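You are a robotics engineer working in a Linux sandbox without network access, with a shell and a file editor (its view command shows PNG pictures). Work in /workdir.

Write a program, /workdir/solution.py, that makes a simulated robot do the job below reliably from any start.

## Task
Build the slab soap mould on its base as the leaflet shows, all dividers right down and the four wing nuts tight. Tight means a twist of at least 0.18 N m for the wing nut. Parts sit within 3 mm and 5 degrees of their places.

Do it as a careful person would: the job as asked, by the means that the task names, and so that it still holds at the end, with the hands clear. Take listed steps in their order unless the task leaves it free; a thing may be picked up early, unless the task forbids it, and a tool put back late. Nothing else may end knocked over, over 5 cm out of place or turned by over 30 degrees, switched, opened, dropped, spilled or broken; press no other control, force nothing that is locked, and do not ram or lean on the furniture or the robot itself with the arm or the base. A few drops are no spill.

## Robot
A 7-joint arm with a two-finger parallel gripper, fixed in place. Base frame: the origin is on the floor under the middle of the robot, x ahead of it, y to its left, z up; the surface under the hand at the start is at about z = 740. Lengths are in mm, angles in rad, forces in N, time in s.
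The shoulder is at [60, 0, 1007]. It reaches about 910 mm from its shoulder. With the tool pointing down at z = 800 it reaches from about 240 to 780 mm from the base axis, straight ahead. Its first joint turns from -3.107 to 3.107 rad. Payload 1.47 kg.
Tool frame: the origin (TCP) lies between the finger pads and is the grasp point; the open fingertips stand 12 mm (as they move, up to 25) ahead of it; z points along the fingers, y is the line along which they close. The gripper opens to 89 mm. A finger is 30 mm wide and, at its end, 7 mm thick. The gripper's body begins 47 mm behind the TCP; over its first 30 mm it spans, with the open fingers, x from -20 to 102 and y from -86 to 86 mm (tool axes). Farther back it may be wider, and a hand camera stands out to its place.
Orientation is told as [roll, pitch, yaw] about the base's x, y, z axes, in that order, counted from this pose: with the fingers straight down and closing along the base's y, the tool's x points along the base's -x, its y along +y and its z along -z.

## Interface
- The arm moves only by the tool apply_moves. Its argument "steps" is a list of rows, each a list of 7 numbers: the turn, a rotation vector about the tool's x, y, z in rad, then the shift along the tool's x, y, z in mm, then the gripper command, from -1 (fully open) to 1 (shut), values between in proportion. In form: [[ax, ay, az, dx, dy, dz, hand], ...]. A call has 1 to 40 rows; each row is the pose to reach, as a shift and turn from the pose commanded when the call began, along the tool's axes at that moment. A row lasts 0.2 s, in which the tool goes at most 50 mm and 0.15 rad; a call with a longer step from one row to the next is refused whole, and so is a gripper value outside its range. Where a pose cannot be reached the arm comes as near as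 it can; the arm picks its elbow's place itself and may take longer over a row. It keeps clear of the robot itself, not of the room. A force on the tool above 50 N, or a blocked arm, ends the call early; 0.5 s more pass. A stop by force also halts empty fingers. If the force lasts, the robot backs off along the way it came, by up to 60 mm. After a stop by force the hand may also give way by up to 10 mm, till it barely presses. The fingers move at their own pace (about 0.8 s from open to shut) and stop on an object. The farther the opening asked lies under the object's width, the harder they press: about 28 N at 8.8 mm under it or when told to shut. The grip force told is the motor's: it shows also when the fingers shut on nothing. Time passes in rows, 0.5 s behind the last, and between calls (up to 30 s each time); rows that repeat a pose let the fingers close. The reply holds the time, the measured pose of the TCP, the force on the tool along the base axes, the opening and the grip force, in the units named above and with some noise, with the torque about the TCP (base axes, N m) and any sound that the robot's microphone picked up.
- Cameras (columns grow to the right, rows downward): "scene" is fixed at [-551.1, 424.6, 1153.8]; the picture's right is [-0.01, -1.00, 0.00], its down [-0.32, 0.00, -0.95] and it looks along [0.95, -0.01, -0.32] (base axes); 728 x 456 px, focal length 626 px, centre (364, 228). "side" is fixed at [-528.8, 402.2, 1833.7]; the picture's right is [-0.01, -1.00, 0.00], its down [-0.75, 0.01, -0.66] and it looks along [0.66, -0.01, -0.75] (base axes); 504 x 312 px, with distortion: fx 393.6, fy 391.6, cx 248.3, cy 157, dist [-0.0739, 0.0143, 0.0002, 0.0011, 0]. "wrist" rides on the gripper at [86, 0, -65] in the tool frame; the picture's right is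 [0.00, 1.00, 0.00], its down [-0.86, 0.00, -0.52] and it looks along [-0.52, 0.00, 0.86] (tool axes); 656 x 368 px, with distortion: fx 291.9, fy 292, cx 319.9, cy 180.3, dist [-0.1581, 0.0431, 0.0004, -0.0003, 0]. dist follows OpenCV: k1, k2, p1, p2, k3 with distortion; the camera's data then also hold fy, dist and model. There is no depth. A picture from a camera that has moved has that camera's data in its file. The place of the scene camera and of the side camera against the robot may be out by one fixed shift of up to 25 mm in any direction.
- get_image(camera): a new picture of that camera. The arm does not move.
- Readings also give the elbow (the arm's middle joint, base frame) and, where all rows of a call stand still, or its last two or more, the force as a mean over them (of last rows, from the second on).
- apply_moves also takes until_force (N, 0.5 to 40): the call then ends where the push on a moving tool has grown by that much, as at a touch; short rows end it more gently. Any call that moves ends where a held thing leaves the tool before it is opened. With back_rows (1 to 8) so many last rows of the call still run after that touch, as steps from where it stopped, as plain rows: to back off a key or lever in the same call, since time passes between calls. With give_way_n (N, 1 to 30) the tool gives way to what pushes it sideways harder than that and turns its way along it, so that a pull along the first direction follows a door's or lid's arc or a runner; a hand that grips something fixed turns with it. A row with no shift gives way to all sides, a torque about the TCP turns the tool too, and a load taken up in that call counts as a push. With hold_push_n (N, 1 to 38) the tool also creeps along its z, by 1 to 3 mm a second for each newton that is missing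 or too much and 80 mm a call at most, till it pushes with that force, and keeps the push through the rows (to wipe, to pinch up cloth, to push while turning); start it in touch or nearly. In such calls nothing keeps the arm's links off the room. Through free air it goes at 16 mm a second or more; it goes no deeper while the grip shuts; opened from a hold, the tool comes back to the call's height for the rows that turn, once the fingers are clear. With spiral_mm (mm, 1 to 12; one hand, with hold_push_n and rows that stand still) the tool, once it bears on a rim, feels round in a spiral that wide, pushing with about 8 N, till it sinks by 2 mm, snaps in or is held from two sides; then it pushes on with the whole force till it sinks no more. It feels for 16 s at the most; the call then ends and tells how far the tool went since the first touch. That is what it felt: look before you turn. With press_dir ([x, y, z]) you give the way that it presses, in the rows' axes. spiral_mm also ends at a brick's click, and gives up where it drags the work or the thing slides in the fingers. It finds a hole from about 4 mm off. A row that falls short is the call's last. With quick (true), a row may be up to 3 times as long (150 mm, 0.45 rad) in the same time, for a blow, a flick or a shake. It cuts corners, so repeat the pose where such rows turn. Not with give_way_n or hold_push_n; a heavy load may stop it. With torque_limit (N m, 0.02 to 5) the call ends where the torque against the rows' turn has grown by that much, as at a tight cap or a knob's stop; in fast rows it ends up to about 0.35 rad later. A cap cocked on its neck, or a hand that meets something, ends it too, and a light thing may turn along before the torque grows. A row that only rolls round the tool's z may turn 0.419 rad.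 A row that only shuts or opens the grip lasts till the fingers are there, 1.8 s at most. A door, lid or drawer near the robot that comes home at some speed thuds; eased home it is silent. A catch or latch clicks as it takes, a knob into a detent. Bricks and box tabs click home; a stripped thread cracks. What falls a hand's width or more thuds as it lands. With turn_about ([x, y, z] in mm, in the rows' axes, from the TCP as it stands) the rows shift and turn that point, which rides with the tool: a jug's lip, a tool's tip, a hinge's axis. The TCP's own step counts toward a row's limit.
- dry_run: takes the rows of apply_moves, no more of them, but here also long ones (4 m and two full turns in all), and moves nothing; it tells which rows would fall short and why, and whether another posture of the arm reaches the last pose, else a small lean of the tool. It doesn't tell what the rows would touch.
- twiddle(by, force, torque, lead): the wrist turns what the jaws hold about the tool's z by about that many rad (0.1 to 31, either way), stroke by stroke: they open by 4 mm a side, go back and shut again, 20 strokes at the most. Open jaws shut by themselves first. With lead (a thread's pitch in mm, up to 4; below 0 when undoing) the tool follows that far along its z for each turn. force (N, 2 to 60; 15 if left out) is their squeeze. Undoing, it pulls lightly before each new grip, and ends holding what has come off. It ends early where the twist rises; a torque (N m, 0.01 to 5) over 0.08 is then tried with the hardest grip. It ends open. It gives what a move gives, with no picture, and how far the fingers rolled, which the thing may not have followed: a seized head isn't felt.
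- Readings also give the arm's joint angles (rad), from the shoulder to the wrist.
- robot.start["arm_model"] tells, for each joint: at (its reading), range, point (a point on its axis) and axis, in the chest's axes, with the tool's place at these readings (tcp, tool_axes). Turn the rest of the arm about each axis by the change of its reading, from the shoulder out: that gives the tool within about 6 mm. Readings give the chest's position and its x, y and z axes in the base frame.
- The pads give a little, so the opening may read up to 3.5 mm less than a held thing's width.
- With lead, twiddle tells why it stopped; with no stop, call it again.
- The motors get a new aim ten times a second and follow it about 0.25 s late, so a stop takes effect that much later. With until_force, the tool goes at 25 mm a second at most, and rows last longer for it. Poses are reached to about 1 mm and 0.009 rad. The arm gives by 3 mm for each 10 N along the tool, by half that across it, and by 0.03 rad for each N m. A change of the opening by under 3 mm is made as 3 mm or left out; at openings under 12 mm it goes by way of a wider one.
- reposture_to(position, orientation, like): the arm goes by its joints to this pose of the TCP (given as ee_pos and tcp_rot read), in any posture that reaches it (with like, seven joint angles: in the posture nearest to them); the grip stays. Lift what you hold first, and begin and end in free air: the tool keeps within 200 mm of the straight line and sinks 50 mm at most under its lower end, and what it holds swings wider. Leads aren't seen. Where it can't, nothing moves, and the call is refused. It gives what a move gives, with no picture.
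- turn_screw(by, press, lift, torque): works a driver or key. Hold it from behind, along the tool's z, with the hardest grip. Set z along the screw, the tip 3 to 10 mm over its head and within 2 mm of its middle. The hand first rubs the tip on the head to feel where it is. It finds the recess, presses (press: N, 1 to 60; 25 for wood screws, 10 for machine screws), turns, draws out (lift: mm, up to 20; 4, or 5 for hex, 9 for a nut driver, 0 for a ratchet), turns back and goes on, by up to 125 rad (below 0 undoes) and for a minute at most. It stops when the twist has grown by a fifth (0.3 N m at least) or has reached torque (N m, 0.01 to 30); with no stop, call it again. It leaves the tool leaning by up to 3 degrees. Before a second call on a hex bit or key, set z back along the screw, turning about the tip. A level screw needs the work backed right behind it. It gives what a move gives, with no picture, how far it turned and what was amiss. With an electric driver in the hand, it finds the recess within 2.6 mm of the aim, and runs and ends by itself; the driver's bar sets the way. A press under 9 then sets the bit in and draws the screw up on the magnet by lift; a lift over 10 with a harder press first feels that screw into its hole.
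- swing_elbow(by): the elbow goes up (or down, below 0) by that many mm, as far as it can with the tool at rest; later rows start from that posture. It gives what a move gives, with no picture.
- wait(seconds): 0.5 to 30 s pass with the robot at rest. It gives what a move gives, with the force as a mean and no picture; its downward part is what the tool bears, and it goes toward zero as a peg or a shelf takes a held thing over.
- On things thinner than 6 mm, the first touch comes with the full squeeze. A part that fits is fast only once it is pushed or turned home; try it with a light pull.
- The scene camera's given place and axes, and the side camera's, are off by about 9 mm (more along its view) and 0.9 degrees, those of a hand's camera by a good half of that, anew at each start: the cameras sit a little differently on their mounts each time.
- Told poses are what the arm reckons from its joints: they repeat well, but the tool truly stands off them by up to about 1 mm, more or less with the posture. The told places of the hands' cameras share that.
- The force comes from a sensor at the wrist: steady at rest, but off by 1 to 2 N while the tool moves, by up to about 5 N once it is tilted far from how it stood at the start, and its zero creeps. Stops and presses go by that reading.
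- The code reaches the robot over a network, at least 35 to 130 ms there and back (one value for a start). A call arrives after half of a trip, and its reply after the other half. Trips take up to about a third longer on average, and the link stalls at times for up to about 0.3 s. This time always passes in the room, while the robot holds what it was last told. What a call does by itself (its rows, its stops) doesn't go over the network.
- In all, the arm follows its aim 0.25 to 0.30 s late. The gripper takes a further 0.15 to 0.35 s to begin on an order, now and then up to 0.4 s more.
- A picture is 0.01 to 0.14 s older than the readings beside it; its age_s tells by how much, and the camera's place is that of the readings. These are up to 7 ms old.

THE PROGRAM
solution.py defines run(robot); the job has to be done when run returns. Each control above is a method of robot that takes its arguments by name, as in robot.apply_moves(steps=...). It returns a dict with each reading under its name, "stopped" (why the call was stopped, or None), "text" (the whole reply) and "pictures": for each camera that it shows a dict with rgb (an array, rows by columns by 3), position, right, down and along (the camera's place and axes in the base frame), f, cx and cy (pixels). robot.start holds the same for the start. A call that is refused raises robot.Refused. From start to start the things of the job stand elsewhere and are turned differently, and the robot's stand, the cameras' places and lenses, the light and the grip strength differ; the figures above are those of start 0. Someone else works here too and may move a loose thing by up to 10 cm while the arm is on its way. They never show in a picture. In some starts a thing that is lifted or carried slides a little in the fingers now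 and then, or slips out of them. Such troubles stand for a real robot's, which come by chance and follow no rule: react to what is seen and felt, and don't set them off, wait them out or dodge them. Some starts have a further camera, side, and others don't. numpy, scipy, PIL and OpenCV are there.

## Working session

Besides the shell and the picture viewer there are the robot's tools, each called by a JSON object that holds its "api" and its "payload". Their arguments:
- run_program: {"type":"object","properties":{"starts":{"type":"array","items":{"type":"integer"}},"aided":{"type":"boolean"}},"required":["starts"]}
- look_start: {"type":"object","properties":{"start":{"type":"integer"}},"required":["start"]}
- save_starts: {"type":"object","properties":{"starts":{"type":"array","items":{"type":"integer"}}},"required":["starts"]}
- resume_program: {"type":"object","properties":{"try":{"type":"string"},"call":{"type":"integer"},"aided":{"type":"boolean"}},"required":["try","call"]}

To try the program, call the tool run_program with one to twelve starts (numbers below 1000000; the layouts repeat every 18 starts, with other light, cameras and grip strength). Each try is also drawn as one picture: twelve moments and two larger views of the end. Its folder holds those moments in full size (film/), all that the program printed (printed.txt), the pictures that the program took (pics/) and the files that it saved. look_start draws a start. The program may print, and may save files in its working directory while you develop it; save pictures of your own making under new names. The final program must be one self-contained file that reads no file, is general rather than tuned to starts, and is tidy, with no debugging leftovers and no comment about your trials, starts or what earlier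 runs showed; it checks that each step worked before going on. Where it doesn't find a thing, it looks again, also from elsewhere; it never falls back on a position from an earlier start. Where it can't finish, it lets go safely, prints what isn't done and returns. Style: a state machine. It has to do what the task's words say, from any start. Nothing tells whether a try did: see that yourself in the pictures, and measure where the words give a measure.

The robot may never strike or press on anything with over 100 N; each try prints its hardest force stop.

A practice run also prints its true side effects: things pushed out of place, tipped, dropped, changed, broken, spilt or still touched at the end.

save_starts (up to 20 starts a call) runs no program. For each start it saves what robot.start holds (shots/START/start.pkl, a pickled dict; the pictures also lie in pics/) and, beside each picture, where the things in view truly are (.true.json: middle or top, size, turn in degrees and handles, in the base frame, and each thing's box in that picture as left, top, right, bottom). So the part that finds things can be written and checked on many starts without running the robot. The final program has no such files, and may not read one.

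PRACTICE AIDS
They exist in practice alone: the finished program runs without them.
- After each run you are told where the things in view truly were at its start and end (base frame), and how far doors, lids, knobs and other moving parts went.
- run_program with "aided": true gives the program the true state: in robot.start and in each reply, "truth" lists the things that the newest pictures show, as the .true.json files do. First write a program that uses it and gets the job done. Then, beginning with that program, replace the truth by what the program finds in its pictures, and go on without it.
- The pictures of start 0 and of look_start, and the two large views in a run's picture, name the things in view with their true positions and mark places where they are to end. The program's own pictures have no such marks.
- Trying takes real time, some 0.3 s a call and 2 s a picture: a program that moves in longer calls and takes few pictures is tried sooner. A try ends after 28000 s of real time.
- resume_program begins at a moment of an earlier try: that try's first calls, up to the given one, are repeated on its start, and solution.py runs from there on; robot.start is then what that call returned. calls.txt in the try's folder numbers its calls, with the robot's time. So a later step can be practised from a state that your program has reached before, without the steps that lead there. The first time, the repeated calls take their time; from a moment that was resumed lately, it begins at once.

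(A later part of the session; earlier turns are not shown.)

```bash
cd /workdir; cat src/40_camera.py src/50_finding.py
```

```text
# ---------------------------------------------------------------- pictures

class Lens:
    """What is learnt about a camera: how it truly sits, and its white balance."""

    def __init__(self):
        self.mount = np.eye(4)
        self.gain = np.ones(3, np.float32)


class View:
    """A picture with its camera; for the wrist camera also the hand that is in it."""

    def __init__(self, picture, lens, tool=None, opening=WIDEST):
        self.rgb, self.lens, self.tool = picture["rgb"], lens, tool
        axes = np.array([picture["right"], picture["down"], picture["along"]]).T
        self.told = nudge(np.r_[picture["position"], spin_of(axes)])
        self.focal = np.array([picture["f"], picture.get("fy", picture["f"])])
        self.centre = np.array([picture["cx"], picture["cy"]]) - 0.5
        self.dist = np.array(picture.get("dist", np.zeros(5)), float)
        self.size = np.array(self.rgb.shape[1::-1])
        self.jitter = np.eye(4)
        self.hand = NOTHING if tool is None else finger_boxes(opening).at(tool).grown(2.5)

    @property
    def frame(self):
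        return self.told @ self.lens.mount @ self.jitter

    @property
    def eye(self):
        return self.frame[:3, 3]

    @property
    def light(self):
        """The picture in linear light."""
        return (self.rgb.astype(np.float32) / 160) ** 2 * self.lens.gain

    def tinted(self, tint):
        return self.light @ np.float32(tint)

    def project(self, points):
        """Pixels of the points; far outside the picture for those beyond the lens's field."""
        local = place(inverse(self.frame), points)
        x, y = np.moveaxis(local[..., :2] / np.maximum(local[..., 2:], 1e-3), -1, 0)
        r = x * x + y * y
        k1, k2, p1, p2, k3 = self.dist
        bend = 1 + r * (k1 + r * (k2 + r * k3))
        out = np.stack([x * bend + 2 * p1 * x * y + p2 * (r + 2 * x * x),
                        y * bend + 2 * p2 * x * y + p1 * (r + 2 * y * y)], -1)
        return np.where(r[..., None] < 3, out * self.focal + self.centre, -1e3)

    def shows(self, pixels, border=3):
        return ((pixels > border) & (pixels < self.size - 1 - border)).all(-1)

    def cover(self, boxes):
        """Mask of the pixels that the boxes cover."""
        mask = np.zeros(self.rgb.shape[:2], np.uint8)
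        signs = np.array([s for s in itertools.product((-1, 0, 1), repeat=3) if any(s)])
        for frame, half, skin in zip(boxes.frames, boxes.halves, boxes.skins):
            pixels = self.project(place(frame, signs * (half + skin)))
            pixels = pixels[pixels[:, 0] != -1e3]
            if len(pixels) > 2:
                cv2.fillConvexPoly(mask, cv2.convexHull(np.int32(np.round(pixels))), 1)
        return mask > 0

    def at(self, image, points, hidden=None):
        """Values of an image of this view at a grid of points; NaN where it shows none."""
        blind = self.cover(self.hand) if hidden is None else self.cover(self.hand) | hidden
        image = image.astype(np.float32)
        image[blind] = np.nan
        pixels = self.project(points).astype(np.float32)
        return cv2.remap(image, pixels, None, cv2.INTER_LINEAR,
                         borderMode=cv2.BORDER_CONSTANT, borderValue=(np.nan,) * 4)


class Edges:
    """The rims of a part in one view, and the picture's slopes across them.

    Where the wall under a rim shows and cannot be told from the top, its foot stands in for it.
    by_part and by_camera tell how the rims move in the picture with small changes of the
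    pivot, a pose that carries the part, and of the camera's pose.
    """

    STEP = 0.25

    def __init__(self, part, view, others, reach, pivot):
        kind, frame = part.kind, part.frame
        points, inward = place(frame, kind.points), kind.inward @ frame[:3, :3].T
        wall = -(self._lay_out(view, points, inward, frame)[3] @ frame[:3, 2]) * kind.drops
        at_foot = (wall < -0.4) & ((wall > -6) | kind.sheer | part.is_held)
        points = points - np.outer(kind.drops * at_foot, frame[:3, 2])
        pixels, along, across, pull = self._lay_out(view, points, inward, frame)
        clear = view.shows(pixels, reach + 2)
        clear &= ~Boxes.joined([others.grown(1.2), part.solid.grown(-0.3), view.hand]).hide(
            view.eye, points)
        self.count = int(clear.sum())
        points, pixels, along, across, pull = (
            a[clear] for a in (points, pixels, along, across, pull))
        self.offsets = np.arange(-reach, reach + 0.01, self.STEP)
        self.slopes = self._slopes(view.tinted(kind.tint), pixels, along, across, reach)
        local = pull @ pivot[:3, :3]
        self.by_part = np.c_[local, np.cross(place(inverse(pivot), points), local)]
        local = pull @ view.frame[:3, :3]
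        self.by_camera = -np.c_[local, np.cross(place(inverse(view.frame), points), local)]

    @staticmethod
    def _lay_out(view, points, inward, frame):
        """The points' pixels, the rims' ways there, and the pixels across them for each mm."""
        pixels = view.project(points)
        moves = np.stack([view.project(points + 0.05 * axis) - pixels for axis in np.eye(3)], -1)
        along = unit(np.einsum("nij,nj->ni", moves, np.cross(inward, frame[:3, 2])))
        across = np.c_[-along[:, 1], along[:, 0]]
        pull = np.einsum("ni,nij->nj", across, moves) / 0.05
        sign = np.sign((pull * inward).sum(1))[:, None]
        return pixels, along, across * sign, pull * sign

    def _slopes(self, image, pixels, along, across, reach):
        if not self.count:
            return np.zeros((0, len(self.offsets)))
        offsets = np.arange(-reach - 2, reach + 2.01, self.STEP)
        lines = pixels[:, None] + offsets[:, None] * across[:, None]
        profile = sum(cv2.remap(image, np.float32(lines + k * along[:, None]), None,
                                cv2.INTER_CUBIC) for k in (-0.8, 0, 0.8)) / 3
        return ndimage.gaussian_filter1d(profile, 2.6, order=1)[:, 8:-8] / self.STEP

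    def support(self, changes):
        """How well the picture bears out each of some small changes of the part's pose."""
        index = np.round((changes @ self.by_part.T - self.offsets[0]) / self.STEP).astype(int)
        inside = (index >= 0) & (index < len(self.offsets))
        strength = np.tanh(self.slopes / 0.12)
        return (strength[np.arange(self.count), index * inside] * inside).sum(1)

    def found(self, near):
        """Offsets in pixels of the strongest edges near the rims, and which are real."""
        slopes, rows = self.slopes, np.arange(self.count)
        peaks = (slopes[:, 1:-1] >= slopes[:, :-2]) & (slopes[:, 1:-1] > slopes[:, 2:])
        worth = peaks * slopes[:, 1:-1] * np.exp(-0.5 * (self.offsets[1:-1] / near) ** 2)
        best = worth.argmax(1) + 1
        a, b, c = (slopes[rows, best + k] for k in (-1, 0, 1))
        fine = np.clip((a - c) / (2 * np.minimum(a - 2 * b + c, -1e-9)), -1, 1)
        return self.offsets[best] + fine * self.STEP, (b > 0.02) & (worth.max(1) > 0)


def robust_solve(design, wanted, spread, so_far, tolerance):
    """Least squares that lets outliers go, with a prior of the given spread on the total."""
    change = np.zeros(len(spread))
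    for k in range(8):
        scale = tolerance * max(1, 3 - k)
        weights = 1 / (1 + ((wanted - design @ change) / scale) ** 2) ** 2 / tolerance ** 2
        normal = design.T @ (design * weights[:, None]) + np.diag(spread ** -2.0)
        change = np.linalg.solve(normal, design.T @ (weights * wanted) - so_far / spread ** 2)
    return change


def on_table(shift, turn):
    """Spread of a pose for a part that rests on something level."""
    return np.array([shift, shift, 1e-3, 1e-6, 1e-6, turn])


def fit(parts, views, others, spread):
    """Moves the parts, as one, onto their edges in the views, by up to about twice the spread.

    Returns the share of their rims that the pictures bear out.
    """
    first = parts[0]
    length = first.kind.size[0] / 2
    reaches = spread * [1, 1, 1, length, length, length]
    nearest = min(np.linalg.norm(view.eye - first.frame[:3, 3]) for view in views)
    scale = views[0].focal[0] / max(nearest - first.kind.size[2], 70)

    def all_edges(reach):
        return [Edges(part, view, Boxes.joined([others, solids(parts, part)]), reach, first.frame)
                for part in parts for view in views]

    axes = [np.zeros(1)] * 6
    for k in np.argsort(-reaches)[:3]:
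        axes[k] = np.linspace(-2, 2, 2 * min(int(1.4 * reaches[k] * scale), 10) + 1) * spread[k]
        axes[k] -= axes[k].mean()
    changes = np.array(list(itertools.product(*axes)))
    edges = all_edges(min(math.ceil(3.5 * reaches.max() * scale) + 2, 40))
    support = sum(e.support(changes) for e in edges)
    total = changes[np.argmax(support - 0.5 * ((changes / spread) ** 2).sum(1))]
    carry_along(parts, first.frame @ nudge(total))
    for near in (3.0, 2.0, 1.2, 1.2):
        edges = all_edges(5)
        offsets, real = map(np.concatenate, zip(*(e.found(near) for e in edges)))
        design = np.concatenate([e.by_part for e in edges])[real]
        change = robust_solve(design, offsets[real], spread, total, near / 3)
        carry_along(parts, first.frame @ nudge(change))
        total = total + change
    return (abs(offsets[real] - design @ change) < 0.8).sum() / max(len(offsets), 25)


def calibrate(parts, views, nears):
    """Fits the parts and the way the wrist camera truly sits on the hand, all at once."""
    lens = views[0].lens
    spread = np.r_[[8, 8, 12, 0.015, 0.015, 0.015],
                   np.tile([20, 20, 0.4, 1e-6, 1e-6, 0.1], len(parts)),
                   np.tile([0.2, 0.2, 0.2, 4e-4, 4e-4, 4e-4], len(views))]
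    total = np.zeros(len(spread))
    for near in nears:
        rows, wanted = [], []
        for (i, part), (j, view) in itertools.product(enumerate(parts), enumerate(views)):
            edges = Edges(part, view, solids(parts, part), math.ceil(2 * near) + 1, part.frame)
            offsets, real = edges.found(near)
            block = np.zeros((edges.count, len(spread) // 6, 6))
            block[:, 0] = block[:, 1 + len(parts) + j] = edges.by_camera
            block[:, 1 + i] = edges.by_part
            rows.append(block.reshape(-1, len(spread))[real])
            wanted.append(offsets[real])
        design, wanted = np.concatenate(rows), np.concatenate(wanted)
        change = robust_solve(design, wanted, spread, total, near / 3)
        total += change
        steps = [nudge(six) for six in change.reshape(-1, 6)]
        lens.mount = lens.mount @ steps[0]
        for part, step in zip(parts, steps[1:]):
            part.frame = part.frame @ step
        for view, step in zip(views, steps[1 + len(parts):]):
            view.jitter = view.jitter @ step
    return float(np.median(abs(wanted - design @ change)))


# ---------------------------------------------------------------- finding things

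BENCH_DEPTH = 700.0
BENCH_SPAN = 1100.0
RELIEF_CELL = 3.0
WALL_GAP = 18.0


def balance_on_brightest(views):
    """Sets a first white balance: the brighter pixels are mostly wall, paper and base."""
    light = np.concatenate([view.light[::3, ::3].reshape(-1, 3) for view in views])
    total = light.sum(1)
    views[0].lens.gain /= np.median(light[total > np.percentile(total, 70)], 0)


def bench_colour(view):
    """Mask of the pixels that have the blue of the bench."""
    red, green, blue = np.moveaxis(cv2.GaussianBlur(view.light, (0, 0), 0.8) + 0.004, -1, 0)
    return (blue > 1.75 * red) & (blue > 1.3 * green) & (blue > 0.03)


def level_grid(frame, x0, x1, y0, y1, cell, height=0.0):
    """Points of a level grid in the frame; its columns run along x and its rows along y."""
    x, y = np.meshgrid(np.arange(x0, x1, cell), np.arange(y0, y1, cell))
    return place(frame, np.dstack([x, y, np.full_like(x, height)]))


def find_bench(views):
    """Pose of the bench: origin at its near right corner, x to the right, y to the back."""
    grid = level_grid(pose(z=TABLE), -400, 1150, -700, 1150, 3.0)
    seen = np.array([view.at(bench_colour(view), grid) for view in views])
    blue = (np.nan_to_num(seen) > 0.5).any(0)
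    blue = ndimage.binary_opening(blue, iterations=2)
    labels, _ = ndimage.label(ndimage.binary_dilation(blue, iterations=8))
    sizes = np.bincount(labels[blue], minlength=2)
    if sizes.max() < 3000:
        raise Setback("the bench is not to be seen")
    points = grid[blue & (labels == sizes.argmax())][:, :2]
    best = (0, None)
    for yaw in np.radians(np.arange(-180, 45, 0.5)):
        depth = points @ [-math.sin(yaw), math.cos(yaw)]
        before = np.cumsum(np.bincount(np.int32(np.maximum(depth, 0) / 2), minlength=350))
        sharpness = before[56:350] - 1.3 * before[50:344]
        if sharpness.max() > best[0]:
            right = np.sort(points @ [math.cos(yaw), math.sin(yaw)])[-10]
            front = 2 * (51 + sharpness.argmax())
            best = (sharpness.max(), pose(z=TABLE, yaw=yaw) @ pose(right, front))
    return best[1]


def aimed_at(point, distance, yaw, pitch):
    """Tool pose whose camera looks at the point; the camera stands out towards yaw.

    The pitch swings the fingertips towards the camera's side: at 0.54 it looks straight down.
    """
    tool = pose(yaw=yaw + math.pi, pitch=pitch) @ FINGERS_DOWN
    camera = tool @ CAMERA_IN_TOOL
    return pose(*(point - distance * camera[:3, 2] - camera[:3, 3])) @ tool


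def blend(views, values, grid):
    """The mean of the views' values at a level grid; steep and near views count most."""
    total, weights = 0.0, 1e-12
    for view, value in zip(views, values):
        way = view.eye - grid
        weight = np.isfinite(value) * (300 * way[..., 2] / (way ** 2).sum(-1)) ** 6
        total, weights = total + np.nan_to_num(value) * weight, weights + weight
    return np.float32(np.where(weights > 1e-6, total / weights, np.nan))


def top_view(views, tint, grid):
    """What the views show at a level grid, under a tint; NaN where none shows it."""
    return blend(views, (view.at(view.tinted(tint), grid) for view in views), grid)


def oblongs(image, length, width, band, count):
    """The likeliest places of a bright oblong in an image: (column, row, angle), best first."""
    side = int(np.hypot(*image.shape))
    middle = np.array(image.shape[::-1]) / 2
    image = np.nan_to_num(image, nan=np.nanmedian(image))
    found = []
    for angle in np.arange(-math.pi / 2, math.pi / 2, min(0.04, 3.5 / length)):
        turn = spin([0, 0, angle])[:2, :2]
        back = np.c_[turn, middle - turn @ [side / 2, side / 2]]
        turned = cv2.warpAffine(image, back, (side, side), borderMode=cv2.BORDER_REPLICATE,
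                                flags=cv2.INTER_LINEAR | cv2.WARP_INVERSE_MAP)
        along = cv2.blur(turned, (int(length / 3) | 1, 1))
        across = cv2.blur(turned, (1, int(width * 0.8) | 1))
        along = np.tanh(4 * (np.roll(along, -band, 0) - np.roll(along, band, 0)))
        across = np.tanh(4 * (np.roll(across, -band - 1, 1) - np.roll(across, band + 1, 1)))
        steps = [-sign * np.roll(along, (-sign * round(width / 2), round(k * length / 3)), (0, 1))
                 for sign in (-1, 1) for k in (-1, 0, 1)]
        steps += [-sign * np.roll(across, -sign * round(length / 2), 1) for sign in (-1, 1)]
        score = np.minimum.reduce(steps) + sum(steps) / 8
        for _ in range(count):
            _, best, _, (x, y) = cv2.minMaxLoc(score)
            found.append((best, *(back @ [x, y, 1]), angle))
            cv2.circle(score, (x, y), int(width / 2 + 8), -9.0, -1)
    picked = []
    for _, x, y, angle in sorted(found, reverse=True):
        if len(picked) < count and all(math.hypot(x - a, y - b) > width / 2 + 8
                                       for a, b, _ in picked):
            picked.append((x, y, angle))
    return picked


def face_grooves(part, views):
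    """Turns a board's pose round if the pictures show its grooves on the other side."""
    grooves = CROSS_GROOVES + (-END_GROOVE, END_GROOVE) if part.kind is SIDE else LONG_GROOVES
    inset = part.kind.size[1] / 2 - 2
    spots = place(part.frame, [[(x, y, 50) for x in grooves] for y in (inset, -inset)])
    grooved, plain = top_view(views, WOOD, spots)
    if np.nansum(grooved - plain) > 0:
        part.frame = part.frame @ pose(yaw=math.pi)


def candidates(kind, count, views, area):
    """Rough places of parts of a kind in an area, given as (pose, x0, x1, y0, y1)."""
    frame, x0, x1, y0, y1 = area
    length, width, height = kind.size
    foot, height = (RACK_FLOOR, 46.0) if kind in (LONG, CROSS) else (0.0, height)
    cell = min(max(width / 6, 1.0), 4.0 if kind is BASE else 2.0)
    image = top_view(views, kind.tint, level_grid(frame, x0, x1, y0, y1, cell, foot + height))
    if not np.isfinite(image).any():
        return []
    return [Part(kind, frame @ pose(x0 + column * cell, y0 + row * cell, foot, angle))
            for column, row, angle in oblongs(image, length / cell, width / cell, 2, count)]


def find_base(views, area):
    """Finds the base, and learns from it how the wrist camera sits and what is white."""
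    lens = views[0].lens
    for base in candidates(BASE, 3, views, area):
        fit([base], views, NOTHING, on_table(6, 0.015))
        calibrate([base], views, (8, 5, 3, 2, 1.2))
        if fit([base], views, NOTHING, on_table(1, 0.005)) > 0.7:
            plate = level_grid(base.frame, -110, 110, -70, 70, 10, PLATE)
            lens.gain /= [np.nanmedian(top_view(views, tint, plate)) for tint in np.eye(3)]
            return base
        lens.mount = np.eye(4)
    raise Setback("the base is not to be seen")


def find_parts(kind, count, views, area, known):
    """Looks for up to so many parts of a kind besides the known ones."""
    rated = []
    for part in candidates(kind, count + 4, views, area):
        if kind in (SIDE, END):
            face_grooves(part, views)
        rated.append((fit([part], views, solids(known), on_table(2, 0.015)), part))
    parts = []
    for share, part in sorted(rated, key=lambda pair: -pair[0]):
        is_free = part.solid.gaps(solids([*known, *parts])).min() > -1.5
        if share > 0.6 and len(parts) < count and is_free:
            parts.append(part)
    return parts


def relief(views, bench):
    """A grid over the bench, and the heights under which no view sees through to its blue."""
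    grid = level_grid(bench, -BENCH_SPAN, -10, 12, BENCH_DEPTH - 20, RELIEF_CELL)
    clear = [ndimage.binary_erosion(bench_colour(view)) & ~view.cover(view.hand) for view in views]
    heights = np.zeros(grid.shape[:2])
    solid = np.argwhere(heights == 0)
    for height in range(2, 280, 8):
        for view, mask in zip(views, clear):
            pixels = view.project(grid[tuple(solid.T)] + UP * height)
            free = view.shows(pixels)
            free[free] = mask[tuple(np.int32(np.round(pixels[free])).T[::-1])]
            solid = solid[~free]
        heights[tuple(solid.T)] = height + 8
    return grid, heights


def leaflet_at(points, bench):
    """The leaning leaflet's boxes, if the footprint has its long straight front edge."""
    x, y = place(inverse(bench), points)[:, :2].T
    columns = np.int32(np.round((x - x.min()) / RELIEF_CELL))
    front = ndimage.minimum(y, columns, np.arange(columns.max() + 1))
    if not 380 < len(front) * RELIEF_CELL < 520:
        return None
    along = x.min() + RELIEF_CELL * np.arange(len(front))
    slope = np.median(front[50:-15] - front[15:-50]) / (35 * RELIEF_CELL)
    line = np.median(front - slope * along) + slope * along
    on_line = np.flatnonzero(abs(front - line) < 6)
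    if len(on_line) < 0.6 * len(front):
        return None
    first, last = on_line[[0, -1]]
    foot = bench @ pose(along[first], line[first], yaw=math.atan(slope), roll=math.radians(62))
    width = max(math.hypot(along[last] - along[first], line[last] - line[first]), 420)
    return Boxes.spanning((0, width, 0, 305, -120, 0)).at(foot)


def columns_over(points, heights, bench):
    """Upright boxes, side by side, round a thing of unknown shape."""
    local = place(inverse(bench), points)[:, :2]
    tiles = np.floor((local - local.max(0)) / 27 - 1e-6)
    spans = []
    for tile in np.unique(tiles, axis=0):
        inside = (tiles == tile).all(1)
        (x0, y0), (x1, y1) = local[inside].min(0), local[inside].max(0)
        if np.linalg.norm(points[inside][0, :2] - SHOULDER[:2]) < 950:
            spans.append((x0, x1, y0, y1, 0, np.percentile(heights[inside], 90)))
    return Boxes.spanning(*spans).at(bench)


def footprint(boxes, grid, margin):
    """Mask of the grid's points that lie under the boxes or within the margin of them."""
    mask = np.zeros(grid.shape[:2], bool)
    for frame, half in zip(boxes.frames, boxes.halves):
        mask |= (abs(place(inverse(frame), grid)[..., :2]) < half[:2] + margin).all(-1)
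    return mask


def other_things(views, bench, known):
    """Boxes round the leaflet, and round whatever else stands besides the known boxes."""
    grid, heights = relief(views, bench)
    unknown = (heights > 0) & ~footprint(known, grid, 16)
    labels, count = ndimage.label(ndimage.binary_opening(unknown, iterations=2))
    leaflets, clutter = [], []
    for label in range(1, count + 1):
        points, tops = grid[labels == label], heights[labels == label]
        is_small = np.ptp(points, axis=0).max() < 60 and np.median(tops) < 30
        is_thin = ndimage.distance_transform_edt(labels == label).max() * RELIEF_CELL <= 12
        is_wall = place(inverse(bench), points)[:, 0].min() > -60
        if is_small or is_thin or is_wall:
            continue
        leaflet = np.median(tops) > 50 and leaflet_at(points, bench)
        if leaflet:
            leaflets.append(leaflet)
        else:
            clutter.append(columns_over(points, tops, bench))
    return Boxes.joined(leaflets), Boxes.joined(clutter)
```

```bash
cd /workdir; cat src/55_nuts.py src/60_arm.py src/70_scene.py
```

```text
# ---------------------------------------------------------------- finding the nuts

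WING = [(7, 9), (11.5, 18.7), (15.7, 19.8), (19.5, 16.5), (19.5, 12), (11.5, 3.5), (7.5, 1.5)]
NUT_PIECES = [np.array([(side * x, y, z) for x, z in WING for y in (-2, 2)]) for side in (-1, 1)]
NUT_PIECES.append(np.array([(x, y, z) for x, y in hole(0, 15.4) for z in (0, 10)]))
# How a nut rests on the bench: on its foot, on its side, or tipped over onto both wings.
UPRIGHT = np.eye(4)
LYING = pose(0, 10, 8, roll=math.pi / 2)
TIPPED = pose(0, 7.9, 12.05, roll=math.pi / 2 + 0.55)
RESTS = (UPRIGHT, LYING, TIPPED)


def greyness(view):
    """For each pixel, from 0 for the bench's blue to 1 for bare metal."""
    red, green, blue = np.moveaxis(cv2.GaussianBlur(view.light, (0, 0), 0.6) + 0.003, -1, 0)
    bench = np.median((red / blue)[bench_colour(view)])
    grey = np.clip(1.7 * (red / blue - bench) / (1 - bench) - 0.2, 0, 1)
    return np.where((red > 1.6 * blue) | (green > 1.35 * np.maximum(red, blue)), np.nan, grey)


class Patch:
    """The bench round a point as one view shows it, to be compared with the outline of a nut."""

    CELL, HALF = 0.4, 54.0

    def __init__(self, view, point, bench):
        self.frame = bench @ pose(*place(inverse(bench), point)[:2])
        self.eye = place(inverse(self.frame), view.eye)
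        grid = level_grid(self.frame, -self.HALF, self.HALF, -self.HALF, self.HALF, self.CELL)
        self.grey = view.at(greyness(view), grid)
        x, y, _ = np.moveaxis(place(inverse(bench), grid), -1, 0)
        self.known = np.isfinite(self.grey) & (x < -3) & (y > 2)
        self.evidence = np.float32(np.where(self.known, self.grey - 0.4, 0))

    def outline(self, frame):
        """How much of each cell a nut hides, at a pose in the patch's frame."""
        mask = np.zeros(self.grey.shape, np.uint8)
        for piece in NUT_PIECES:
            way = place(frame, piece) - self.eye
            shadow = (self.eye[:2] - way[:, :2] * self.eye[2] / way[:, 2:] + self.HALF) / self.CELL
            cv2.fillConvexPoly(mask, cv2.convexHull(np.int32(16 * shadow)), 255, cv2.LINE_AA, 4)
        return np.float32(mask) / 255

    def misfit(self, guess, rest):
        return -(self.outline(pose(*guess[:2], 0, guess[2]) @ rest) * self.evidence).sum()

    def best_for(self, rest):
        """(misfit, pose) of the nut that fits best among those that rest in the given way."""
        starts, shift = [], int(26 / self.CELL)
        for yaw in np.arange(0, math.pi if rest is UPRIGHT else 2 * math.pi, 0.21):
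            template = self.outline(pose(yaw=yaw) @ rest)[shift:-shift, shift:-shift]
            scores = cv2.matchTemplate(self.evidence, template, cv2.TM_CCORR)
            _, best, _, spot = cv2.minMaxLoc(scores)
            starts.append((best, *((np.array(spot) - shift) * self.CELL), yaw))
        start = np.array(max(starts)[1:])
        options = {"initial_simplex": np.vstack([start, start + np.diag([1, 1, 0.08])]),
                   "xatol": 0.01, "fatol": 1}
        result = optimize.minimize(self.misfit, start, (rest,), "Nelder-Mead", options=options)
        return result.fun, self.frame @ pose(*result.x[:2], 0, result.x[2]) @ rest

    def overlap(self, nut):
        """How well the nut explains what is seen round it, from 0 to 1."""
        model = self.outline(inverse(self.frame) @ nut.frame)
        gaps = cv2.distanceTransform(np.uint8(model < 0.5), cv2.DIST_L2, 3) * self.CELL
        model, grey = (image[self.known & (gaps < 5)] for image in (model, self.grey))
        return float(np.minimum(model, grey).sum() / (np.maximum(model, grey).sum() + 200))


def fit_nut(view, point, bench):
    """The nut that best explains the picture round a point, and how well it does."""
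    patch = Patch(view, point, bench)
    nut = Part(NUT, min(map(patch.best_for, RESTS), key=lambda pair: pair[0])[1])
    return nut, patch.overlap(nut)


def find_nuts(count, views, bench, known):
    """Looks for up to so many nuts on the bench, outside the known boxes."""
    cell = 2.0
    grid = level_grid(bench, -BENCH_SPAN, -4, 4, BENCH_DEPTH - 140, cell, 8.0)
    seen = (view.at(greyness(view), grid, view.cover(known.grown(2))) for view in views)
    grey = np.nan_to_num(blend(views, seen, grid)) > 0.45
    labels, blobs = ndimage.label(ndimage.binary_dilation(grey, iterations=2))
    rated = []
    for label in range(1, blobs + 1):
        points = grid[grey & (labels == label)]
        if 90 < len(points) * cell ** 2 < 900 and np.ptp(points, axis=0).max() < 65:
            middle = points.mean(0)
            showing = [view for view in views if view.shows(view.project(middle), 15)
                       and unit(view.eye - middle)[2] > 0.8
                       and not Boxes.joined([known, view.hand]).hide(view.eye, middle[None])[0]]
            showing.sort(key=lambda view: unit(middle - view.eye)[2])
            fits = [fit_nut(view, middle, bench) for view in showing[:2]]
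            rated += sorted(fits, key=lambda pair: -pair[1])[:1]
    nuts = []
    for nut, overlap in sorted(rated, key=lambda pair: -pair[1]):
        if overlap > 0.58 and all(apart(nut.frame, other.frame) > 20 for other in nuts):
            nuts.append(nut)
    return nuts[:count]


def rest_of(nut):
    return min(RESTS, key=lambda rest: abs(rest[2, 2] - nut.frame[2, 2]))


# ---------------------------------------------------------------- moving the arm

def best_posture(tools, hand, obstacles, room):
    """Joint angles for a row of tool poses, all with one swing of the elbow, or None."""
    best, best_worth = None, -math.inf
    for swing in SWINGS:
        joints, reached = postures(tools, swing)
        if not reached.all() or abs(np.diff(joints, axis=0)).max(initial=0) > 2.5:
            continue
        gap = clearance(joints, hand, obstacles).min()
        worth = min(gap, 30) - 10 * abs(swing) - 60 * max(abs(joints[:, 6]).max() - 2.7, 0)
        if gap >= room and worth > best_worth:
            best, best_worth = joints, worth
        if best_worth > 29:
            break
    return best


def waypoints(start, goal):
    """Postures by way of which the arm may get from start to goal."""
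    tools, seeds = [], []
    for joints in (start, goal):
        tool = links(joints)[0, 7]
        inward = unit(np.r_[SHOULDER[:2] - tool[:2, 3], 0])
        for rise, back in ((50, 0), (120, 0), (60, 40), (120, 80), (200, 120), (60, 160)):
            tools.append(pose(*(inward * back + UP * rise)) @ tool)
            seeds.append(joints)
    near_ends, reached = solve_joints(np.array(tools), seeds)
    swung = [start + [first, -share * start[1], third, 0, 0, 0, 0]
             for first, share, third in ((0.4, 0, 0), (0, 0, 0.7), (0.3, 0.5, 0.5))]
    upright = [[first, 0, bearing - first, 1.6, 0, 1.54, roll]
               for bearing in np.linspace(-0.4, 1.7, 8) for roll in (start[6], goal[6])
               for first in (start[0], bearing)]
    nodes = np.concatenate([near_ends[reached], swung, upright])
    return nodes[((nodes > LOWEST + 0.1) & (nodes < HIGHEST - 0.1)).all(1)]


def plan_route(start, goal, hand, obstacles, room):
    """Joint waypoints from start to goal that keep away from the obstacles, or None."""
    ends = np.array([start, goal])
    end_gaps = clearance(ends, hand, obstacles)

    def length(a, b):
        return np.linalg.norm((a - b) * [500, 500, 200, 350, 150, 200, 110], axis=-1)

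    def is_free(a, b):
        joints = np.linspace(a, b, int(length(a, b) / 15) + 2)
        needed = (end_gaps - 2 + 0.15 * length(joints[:, None], ends)).min(1)
        return (clearance(joints, hand, obstacles) >= np.minimum(needed, room)).all()

    if is_free(start, goal):
        return [goal]
    nodes = waypoints(start, goal)
    nodes = np.concatenate([ends, nodes[clearance(nodes, hand, obstacles) > 12]])
    queue, done = [(0.0, 0.0, [0])], set()
    while queue:
        _, cost, path = heapq.heappop(queue)
        here = path[-1]
        if here in done or (here and not is_free(nodes[path[-2]], nodes[here])):
            continue
        if here == 1:
            return list(nodes[path[1:]])
        done.add(here)
        for k in set(range(len(nodes))) - done:
            so_far = cost + length(nodes[here], nodes[k]) + 100
            heapq.heappush(queue, (so_far + length(nodes[k], goal), so_far, path + [k]))
    return None


class Arm:
    """The robot's controls in terms of poses, with its newest readings."""

    def __init__(self, robot):
        self.robot = robot
        self.lens = Lens()
        self.read(robot.start)
        self.aim = self.tool
        self.opening = self.width

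    def read(self, reply):
        roll, pitch, yaw = reply["tcp_rot"]
        self.tool = pose(*reply["ee_pos"], yaw, pitch, roll) @ FINGERS_DOWN
        self.joints = np.array(reply["joint angles"])
        self.force, self.torque = np.array(reply["ft_force"]), np.array(reply["torque"])
        self.width, self.stopped = reply["grip_width"], reply["stopped"]

    def follow(self, poses, **options):
        """Takes the tool through the poses, a row each. Tells whether it got to the end."""
        shut = min(max(1 - 2 * self.opening / WIDEST, -1), 1)
        shifts = [inverse(self.aim) @ frame for frame in poses]
        rows = [[*map(float, spin_of(shift)), *map(float, shift[:3, 3]), shut] for shift in shifts]
        self.read(self.robot.apply_moves(steps=rows, **options))
        start, self.aim = self.aim, poses[-1]
        if self.stopped and "until_force" in options:
            way = unit(self.aim[:3, 3] - start[:3, 3])
            self.aim = pose(*(way * (way @ (self.tool[:3, 3] - self.aim[:3, 3])))) @ self.aim
        elif self.stopped or "hold_push_n" in options:
            self.aim = self.tool
        return self.is_on_aim(12, 0.04) and not self.stopped

    def is_on_aim(self, shift, turn):
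        """Whether the tool stands so near its aim; if not, its pose counts as the aim."""
        miss = inverse(self.aim) @ self.tool
        if np.linalg.norm(miss[:3, 3]) > shift or np.linalg.norm(spin_of(miss)) > turn:
            self.aim = self.tool
            return False
        return True

    def glide(self, goal, step=25.0, turn=0.12, **options):
        """Takes the tool to the goal along a straight line."""
        shift = inverse(self.aim) @ goal
        six = np.r_[shift[:3, 3], spin_of(shift)]
        count = int(max(np.linalg.norm(six[:3]) / step, np.linalg.norm(six[3:]) / turn)) + 1
        poses = [self.aim @ nudge(six * k / count) for k in range(1, count + 1)]
        return all(self.follow(poses[k:k + 40], **options) for k in range(0, count, 40))

    def creep(self, goal, **options):
        """Glides to the goal, making up for how the tool now stands off its aim."""
        return self.glide(goal @ inverse(self.tool) @ self.aim, **options)

    def rise(self, height, **options):
        return self.glide(lifted(self.aim, height), **options)

    def roll(self, angle, step, lead=0.0, **options):
        """Turns the tool about its own axis, clockwise for a positive angle, like a screw."""
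        count = int(abs(angle) / step) + 1
        angles = np.arange(1, count + 1) * angle / count
        return self.follow([self.aim @ pose(z=lead * a / (2 * math.pi), yaw=a) for a in angles],
                           **options)

    def set_opening(self, opening):
        self.opening = opening
        self.follow([self.aim] * 2)

    def travel(self, goal, hand, obstacles):
        """Goes to the goal's joint angles round the obstacles."""
        route = (plan_route(self.joints, goal, hand, obstacles, 30)
                 or plan_route(self.joints, goal, hand, obstacles, 12))
        if route is None:
            raise Setback("no clear way for the arm")
        for start, end in zip([self.joints] + route, route):
            count = int(abs(end - start)[:6].max() / 0.9) + 1
            for here, there in itertools.pairwise(np.linspace(start, end, count + 1)):
                try:
                    self.repose(there)
                except self.robot.Refused:
                    self.trace(here, there)

    def trace(self, start, end):
        """Takes the tool along the way that it has between two postures."""
        count = int(abs(end - start) @ [25, 25, 25, 20, 10, 10, 8]) + 1
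        poses = list(links(np.linspace(start, end, count + 1)[1:])[:, 7])
        if not all(self.follow(poses[k:k + 20]) for k in range(0, count, 20)):
            raise Setback("the arm could not follow its way")

    def repose(self, joints):
        goal = links(joints)[0, 7]
        angles = Rotation.from_matrix((goal @ FINGERS_DOWN)[:3, :3]).as_euler("xyz")
        self.read(self.robot.reposture_to(position=goal[:3, 3].tolist(),
                                          orientation=angles.tolist(), like=joints.tolist()))
        self.aim = self.tool if self.stopped else goal
        if self.stopped:
            raise Setback(f"the arm was stopped on its way ({self.stopped})")

    def rest(self, seconds=0.5):
        self.read(self.robot.wait(seconds=seconds))

    def picture(self):
        self.rest()
        self.is_on_aim(1.6, 0.012)
        picture = self.robot.get_image(camera="wrist")["pictures"]["wrist"]
        return View(picture, self.lens, self.tool, max(self.width, 0))


# ---------------------------------------------------------------- the scene

QUARTER = math.pi / 2
# The leaflet's steps: each kind of part with its seats in the base's frame.
SEATS = {SIDE: [pose(0, -90, PLATE), pose(0, 90, PLATE, math.pi)],
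         END: [pose(side * END_GROOVE, 0, PLATE, side * QUARTER) for side in (-1, 1)],
         LONG: [pose(0, y, PLATE) for y in LONG_GROOVES],
         CROSS: [pose(x, 0, PLATE, QUARTER) for x in CROSS_GROOVES],
         BAR: [pose(x, 0, PLATE + 50, QUARTER) for x in (-134, 134)],
         NUT: [pose(x, y, PLATE + 65) for x, y in STUDS]}
# The kind whose grooves take a part's ends; the other parts go on the studs.
GUIDES = {END: SIDE, LONG: END, CROSS: SIDE}
PLAY_SPREAD = on_table(0.6, 0.003)
# The column under the shoulder and the pole of the robot's stand.
STAND = Boxes.spanning((0, 120, -60, 60, 0, 920), (-135, -85, 110, 160, 0, 2000))


def reach_to(frame):
    return apart(frame, pose(*SHOULDER))


def bearing_of(point):
    return math.atan2(point[1] - SHOULDER[1], point[0] - SHOULDER[0])


class Scene:
    """What is known of the bench and of the things on it."""

    def __init__(self, bench):
        self.bench = bench
        self.rack = self.leaflet = NOTHING
        self.clutter = Boxes.spanning((-2500, 0, 0, BENCH_DEPTH, 0, 150),
                                      (-2500, 0, 250, BENCH_DEPTH, 0, 275)).at(bench)
        self.base = None
        self.loose, self.built = [], []

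    @property
    def mould(self):
        return [self.base, *self.built] if self.base else []

    @property
    def parts(self):
        return self.mould + self.loose

    def update(self, views):
        """Finds the mould, the loose parts and the other things anew in views of the bench."""
        area = (self.bench, -BENCH_SPAN, 0, -40, 560)
        if self.base is None:
            self.base = find_base(views, area)
            self.bench = find_bench(views)
        else:
            self.find_mould(views, area)
        self.loose = []
        for kind in SEATS:
            if kind is not NUT and self.free_seats(kind):
                near = (self.bench, -560, 0, -20, 560) if kind in (LONG, CROSS) else area
                self.loose += find_parts(kind, len(self.free_seats(kind)), views, near, self.parts)
        slots = [part.frame for part in self.loose if part.kind in (LONG, CROSS)]
        self.rack = Boxes.joined([self.rack, RACK_SLOT.at(slots)])
        known = Boxes.joined([solids(self.parts), self.rack])
        self.leaflet, self.clutter = other_things(views, self.bench, known)
        known = Boxes.joined([known, self.leaflet, self.clutter])
        self.loose += find_nuts(len(self.free_seats(NUT)), views, self.bench, known)

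    def find_mould(self, views, area):
        """Looks for the mould where it was, and then all over the area."""
        home = self.base.frame
        for guess in [self.base, *candidates(BASE, 3, views, area)]:
            turn = wrap(heading(guess.frame) - heading(home), math.pi)
            carry_along(self.mould, pose(*guess.frame[:2, 3], home[2, 3], heading(home) + turn))
            if self.refit_mould(views, NOTHING, on_table(5, 0.02)):
                return
        carry_along(self.mould, home)
        raise Setback("the mould is not to be seen")

    def refit_mould(self, views, others, spread):
        """Fits the mould as a whole, then each part within its play. Tells if it is there."""
        for part in self.built:
            part.frame = self.base.frame @ part.seat
        fit(self.mould, views, others, spread)
        for part in self.mould:
            fit([part], views, Boxes.joined([others, solids(self.mould, part)]), PLAY_SPREAD)
        return fit(self.mould, views, others, PLAY_SPREAD / 10) > 0.5

    def obstacles(self, but=None, sunk=0.0):
        """All that the arm has to avoid; the clutter, whose height is a bound, can be sunk."""
        room = Boxes.spanning((WALL_GAP, 500, -1500, 1200, -800, 1500),
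                              (-2500, 500, BENCH_DEPTH, 1200, -800, 1500),
                              (-2500, 0, 0, BENCH_DEPTH, -200, 0)).at(self.bench)
        return Boxes.joined([room, STAND, self.rack, self.leaflet, self.clutter.at(pose(z=-sunk)),
                             solids(self.parts, but)])

    def is_free(self, boxes, but, margin):
        """Whether the boxes stand over the bench and clear of all things but the given parts."""
        others = Boxes.joined([self.rack, self.leaflet, self.clutter,
                               solids(part for part in self.parts if part not in but)])
        local = inverse(self.bench) @ boxes.frames
        extent = np.einsum("nij,nj->ni", abs(local[:, :2, :3]), boxes.halves)
        return (boxes.gaps(others).min() > margin and (local[:, 0, 3] + extent[:, 0]).max() < -margin
                and (local[:, 1, 3] - extent[:, 1]).min() > margin)

    def free_seats(self, kind):
        """The seats for a kind of part that are not yet taken, the nearest first."""
        taken = [part.seat for part in self.built if part.kind is kind]
        free = [seat for seat in SEATS[kind] if all(apart(seat, other) > 1 for other in taken)]
        return sorted(free, key=lambda seat: reach_to(self.base.frame @ seat))

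    def due(self):
        """The kind of part that is to be built in next, or None."""
        return next((kind for kind in SEATS if self.free_seats(kind)), None)

    def guides(self, kind):
        return [part for part in self.built if part.kind is GUIDES.get(kind)]

    def target(self, kind, seat):
        """Pose that a part has to take in its seat, going by the parts that guide it."""
        guides = self.guides(kind)
        if not guides:
            return self.base.frame @ seat
        ends = []
        for end in place(seat, [(-kind.size[0] / 2, 0, 0), (kind.size[0] / 2, 0, 0)]):
            guide = min(guides, key=lambda part: np.linalg.norm(part.seat[:3, 3] - end))
            ends.append(place(guide.frame @ inverse(guide.seat), end))
        along = ends[1] - ends[0]
        return pose(*np.mean(ends, 0), math.atan2(along[1], along[0]))

    def entry(self, kind):
        """How high over its seat a part first meets what guides it."""
        return 50.0 if kind in GUIDES else STUD_TOP - SEATS[kind][0][2, 3]
```

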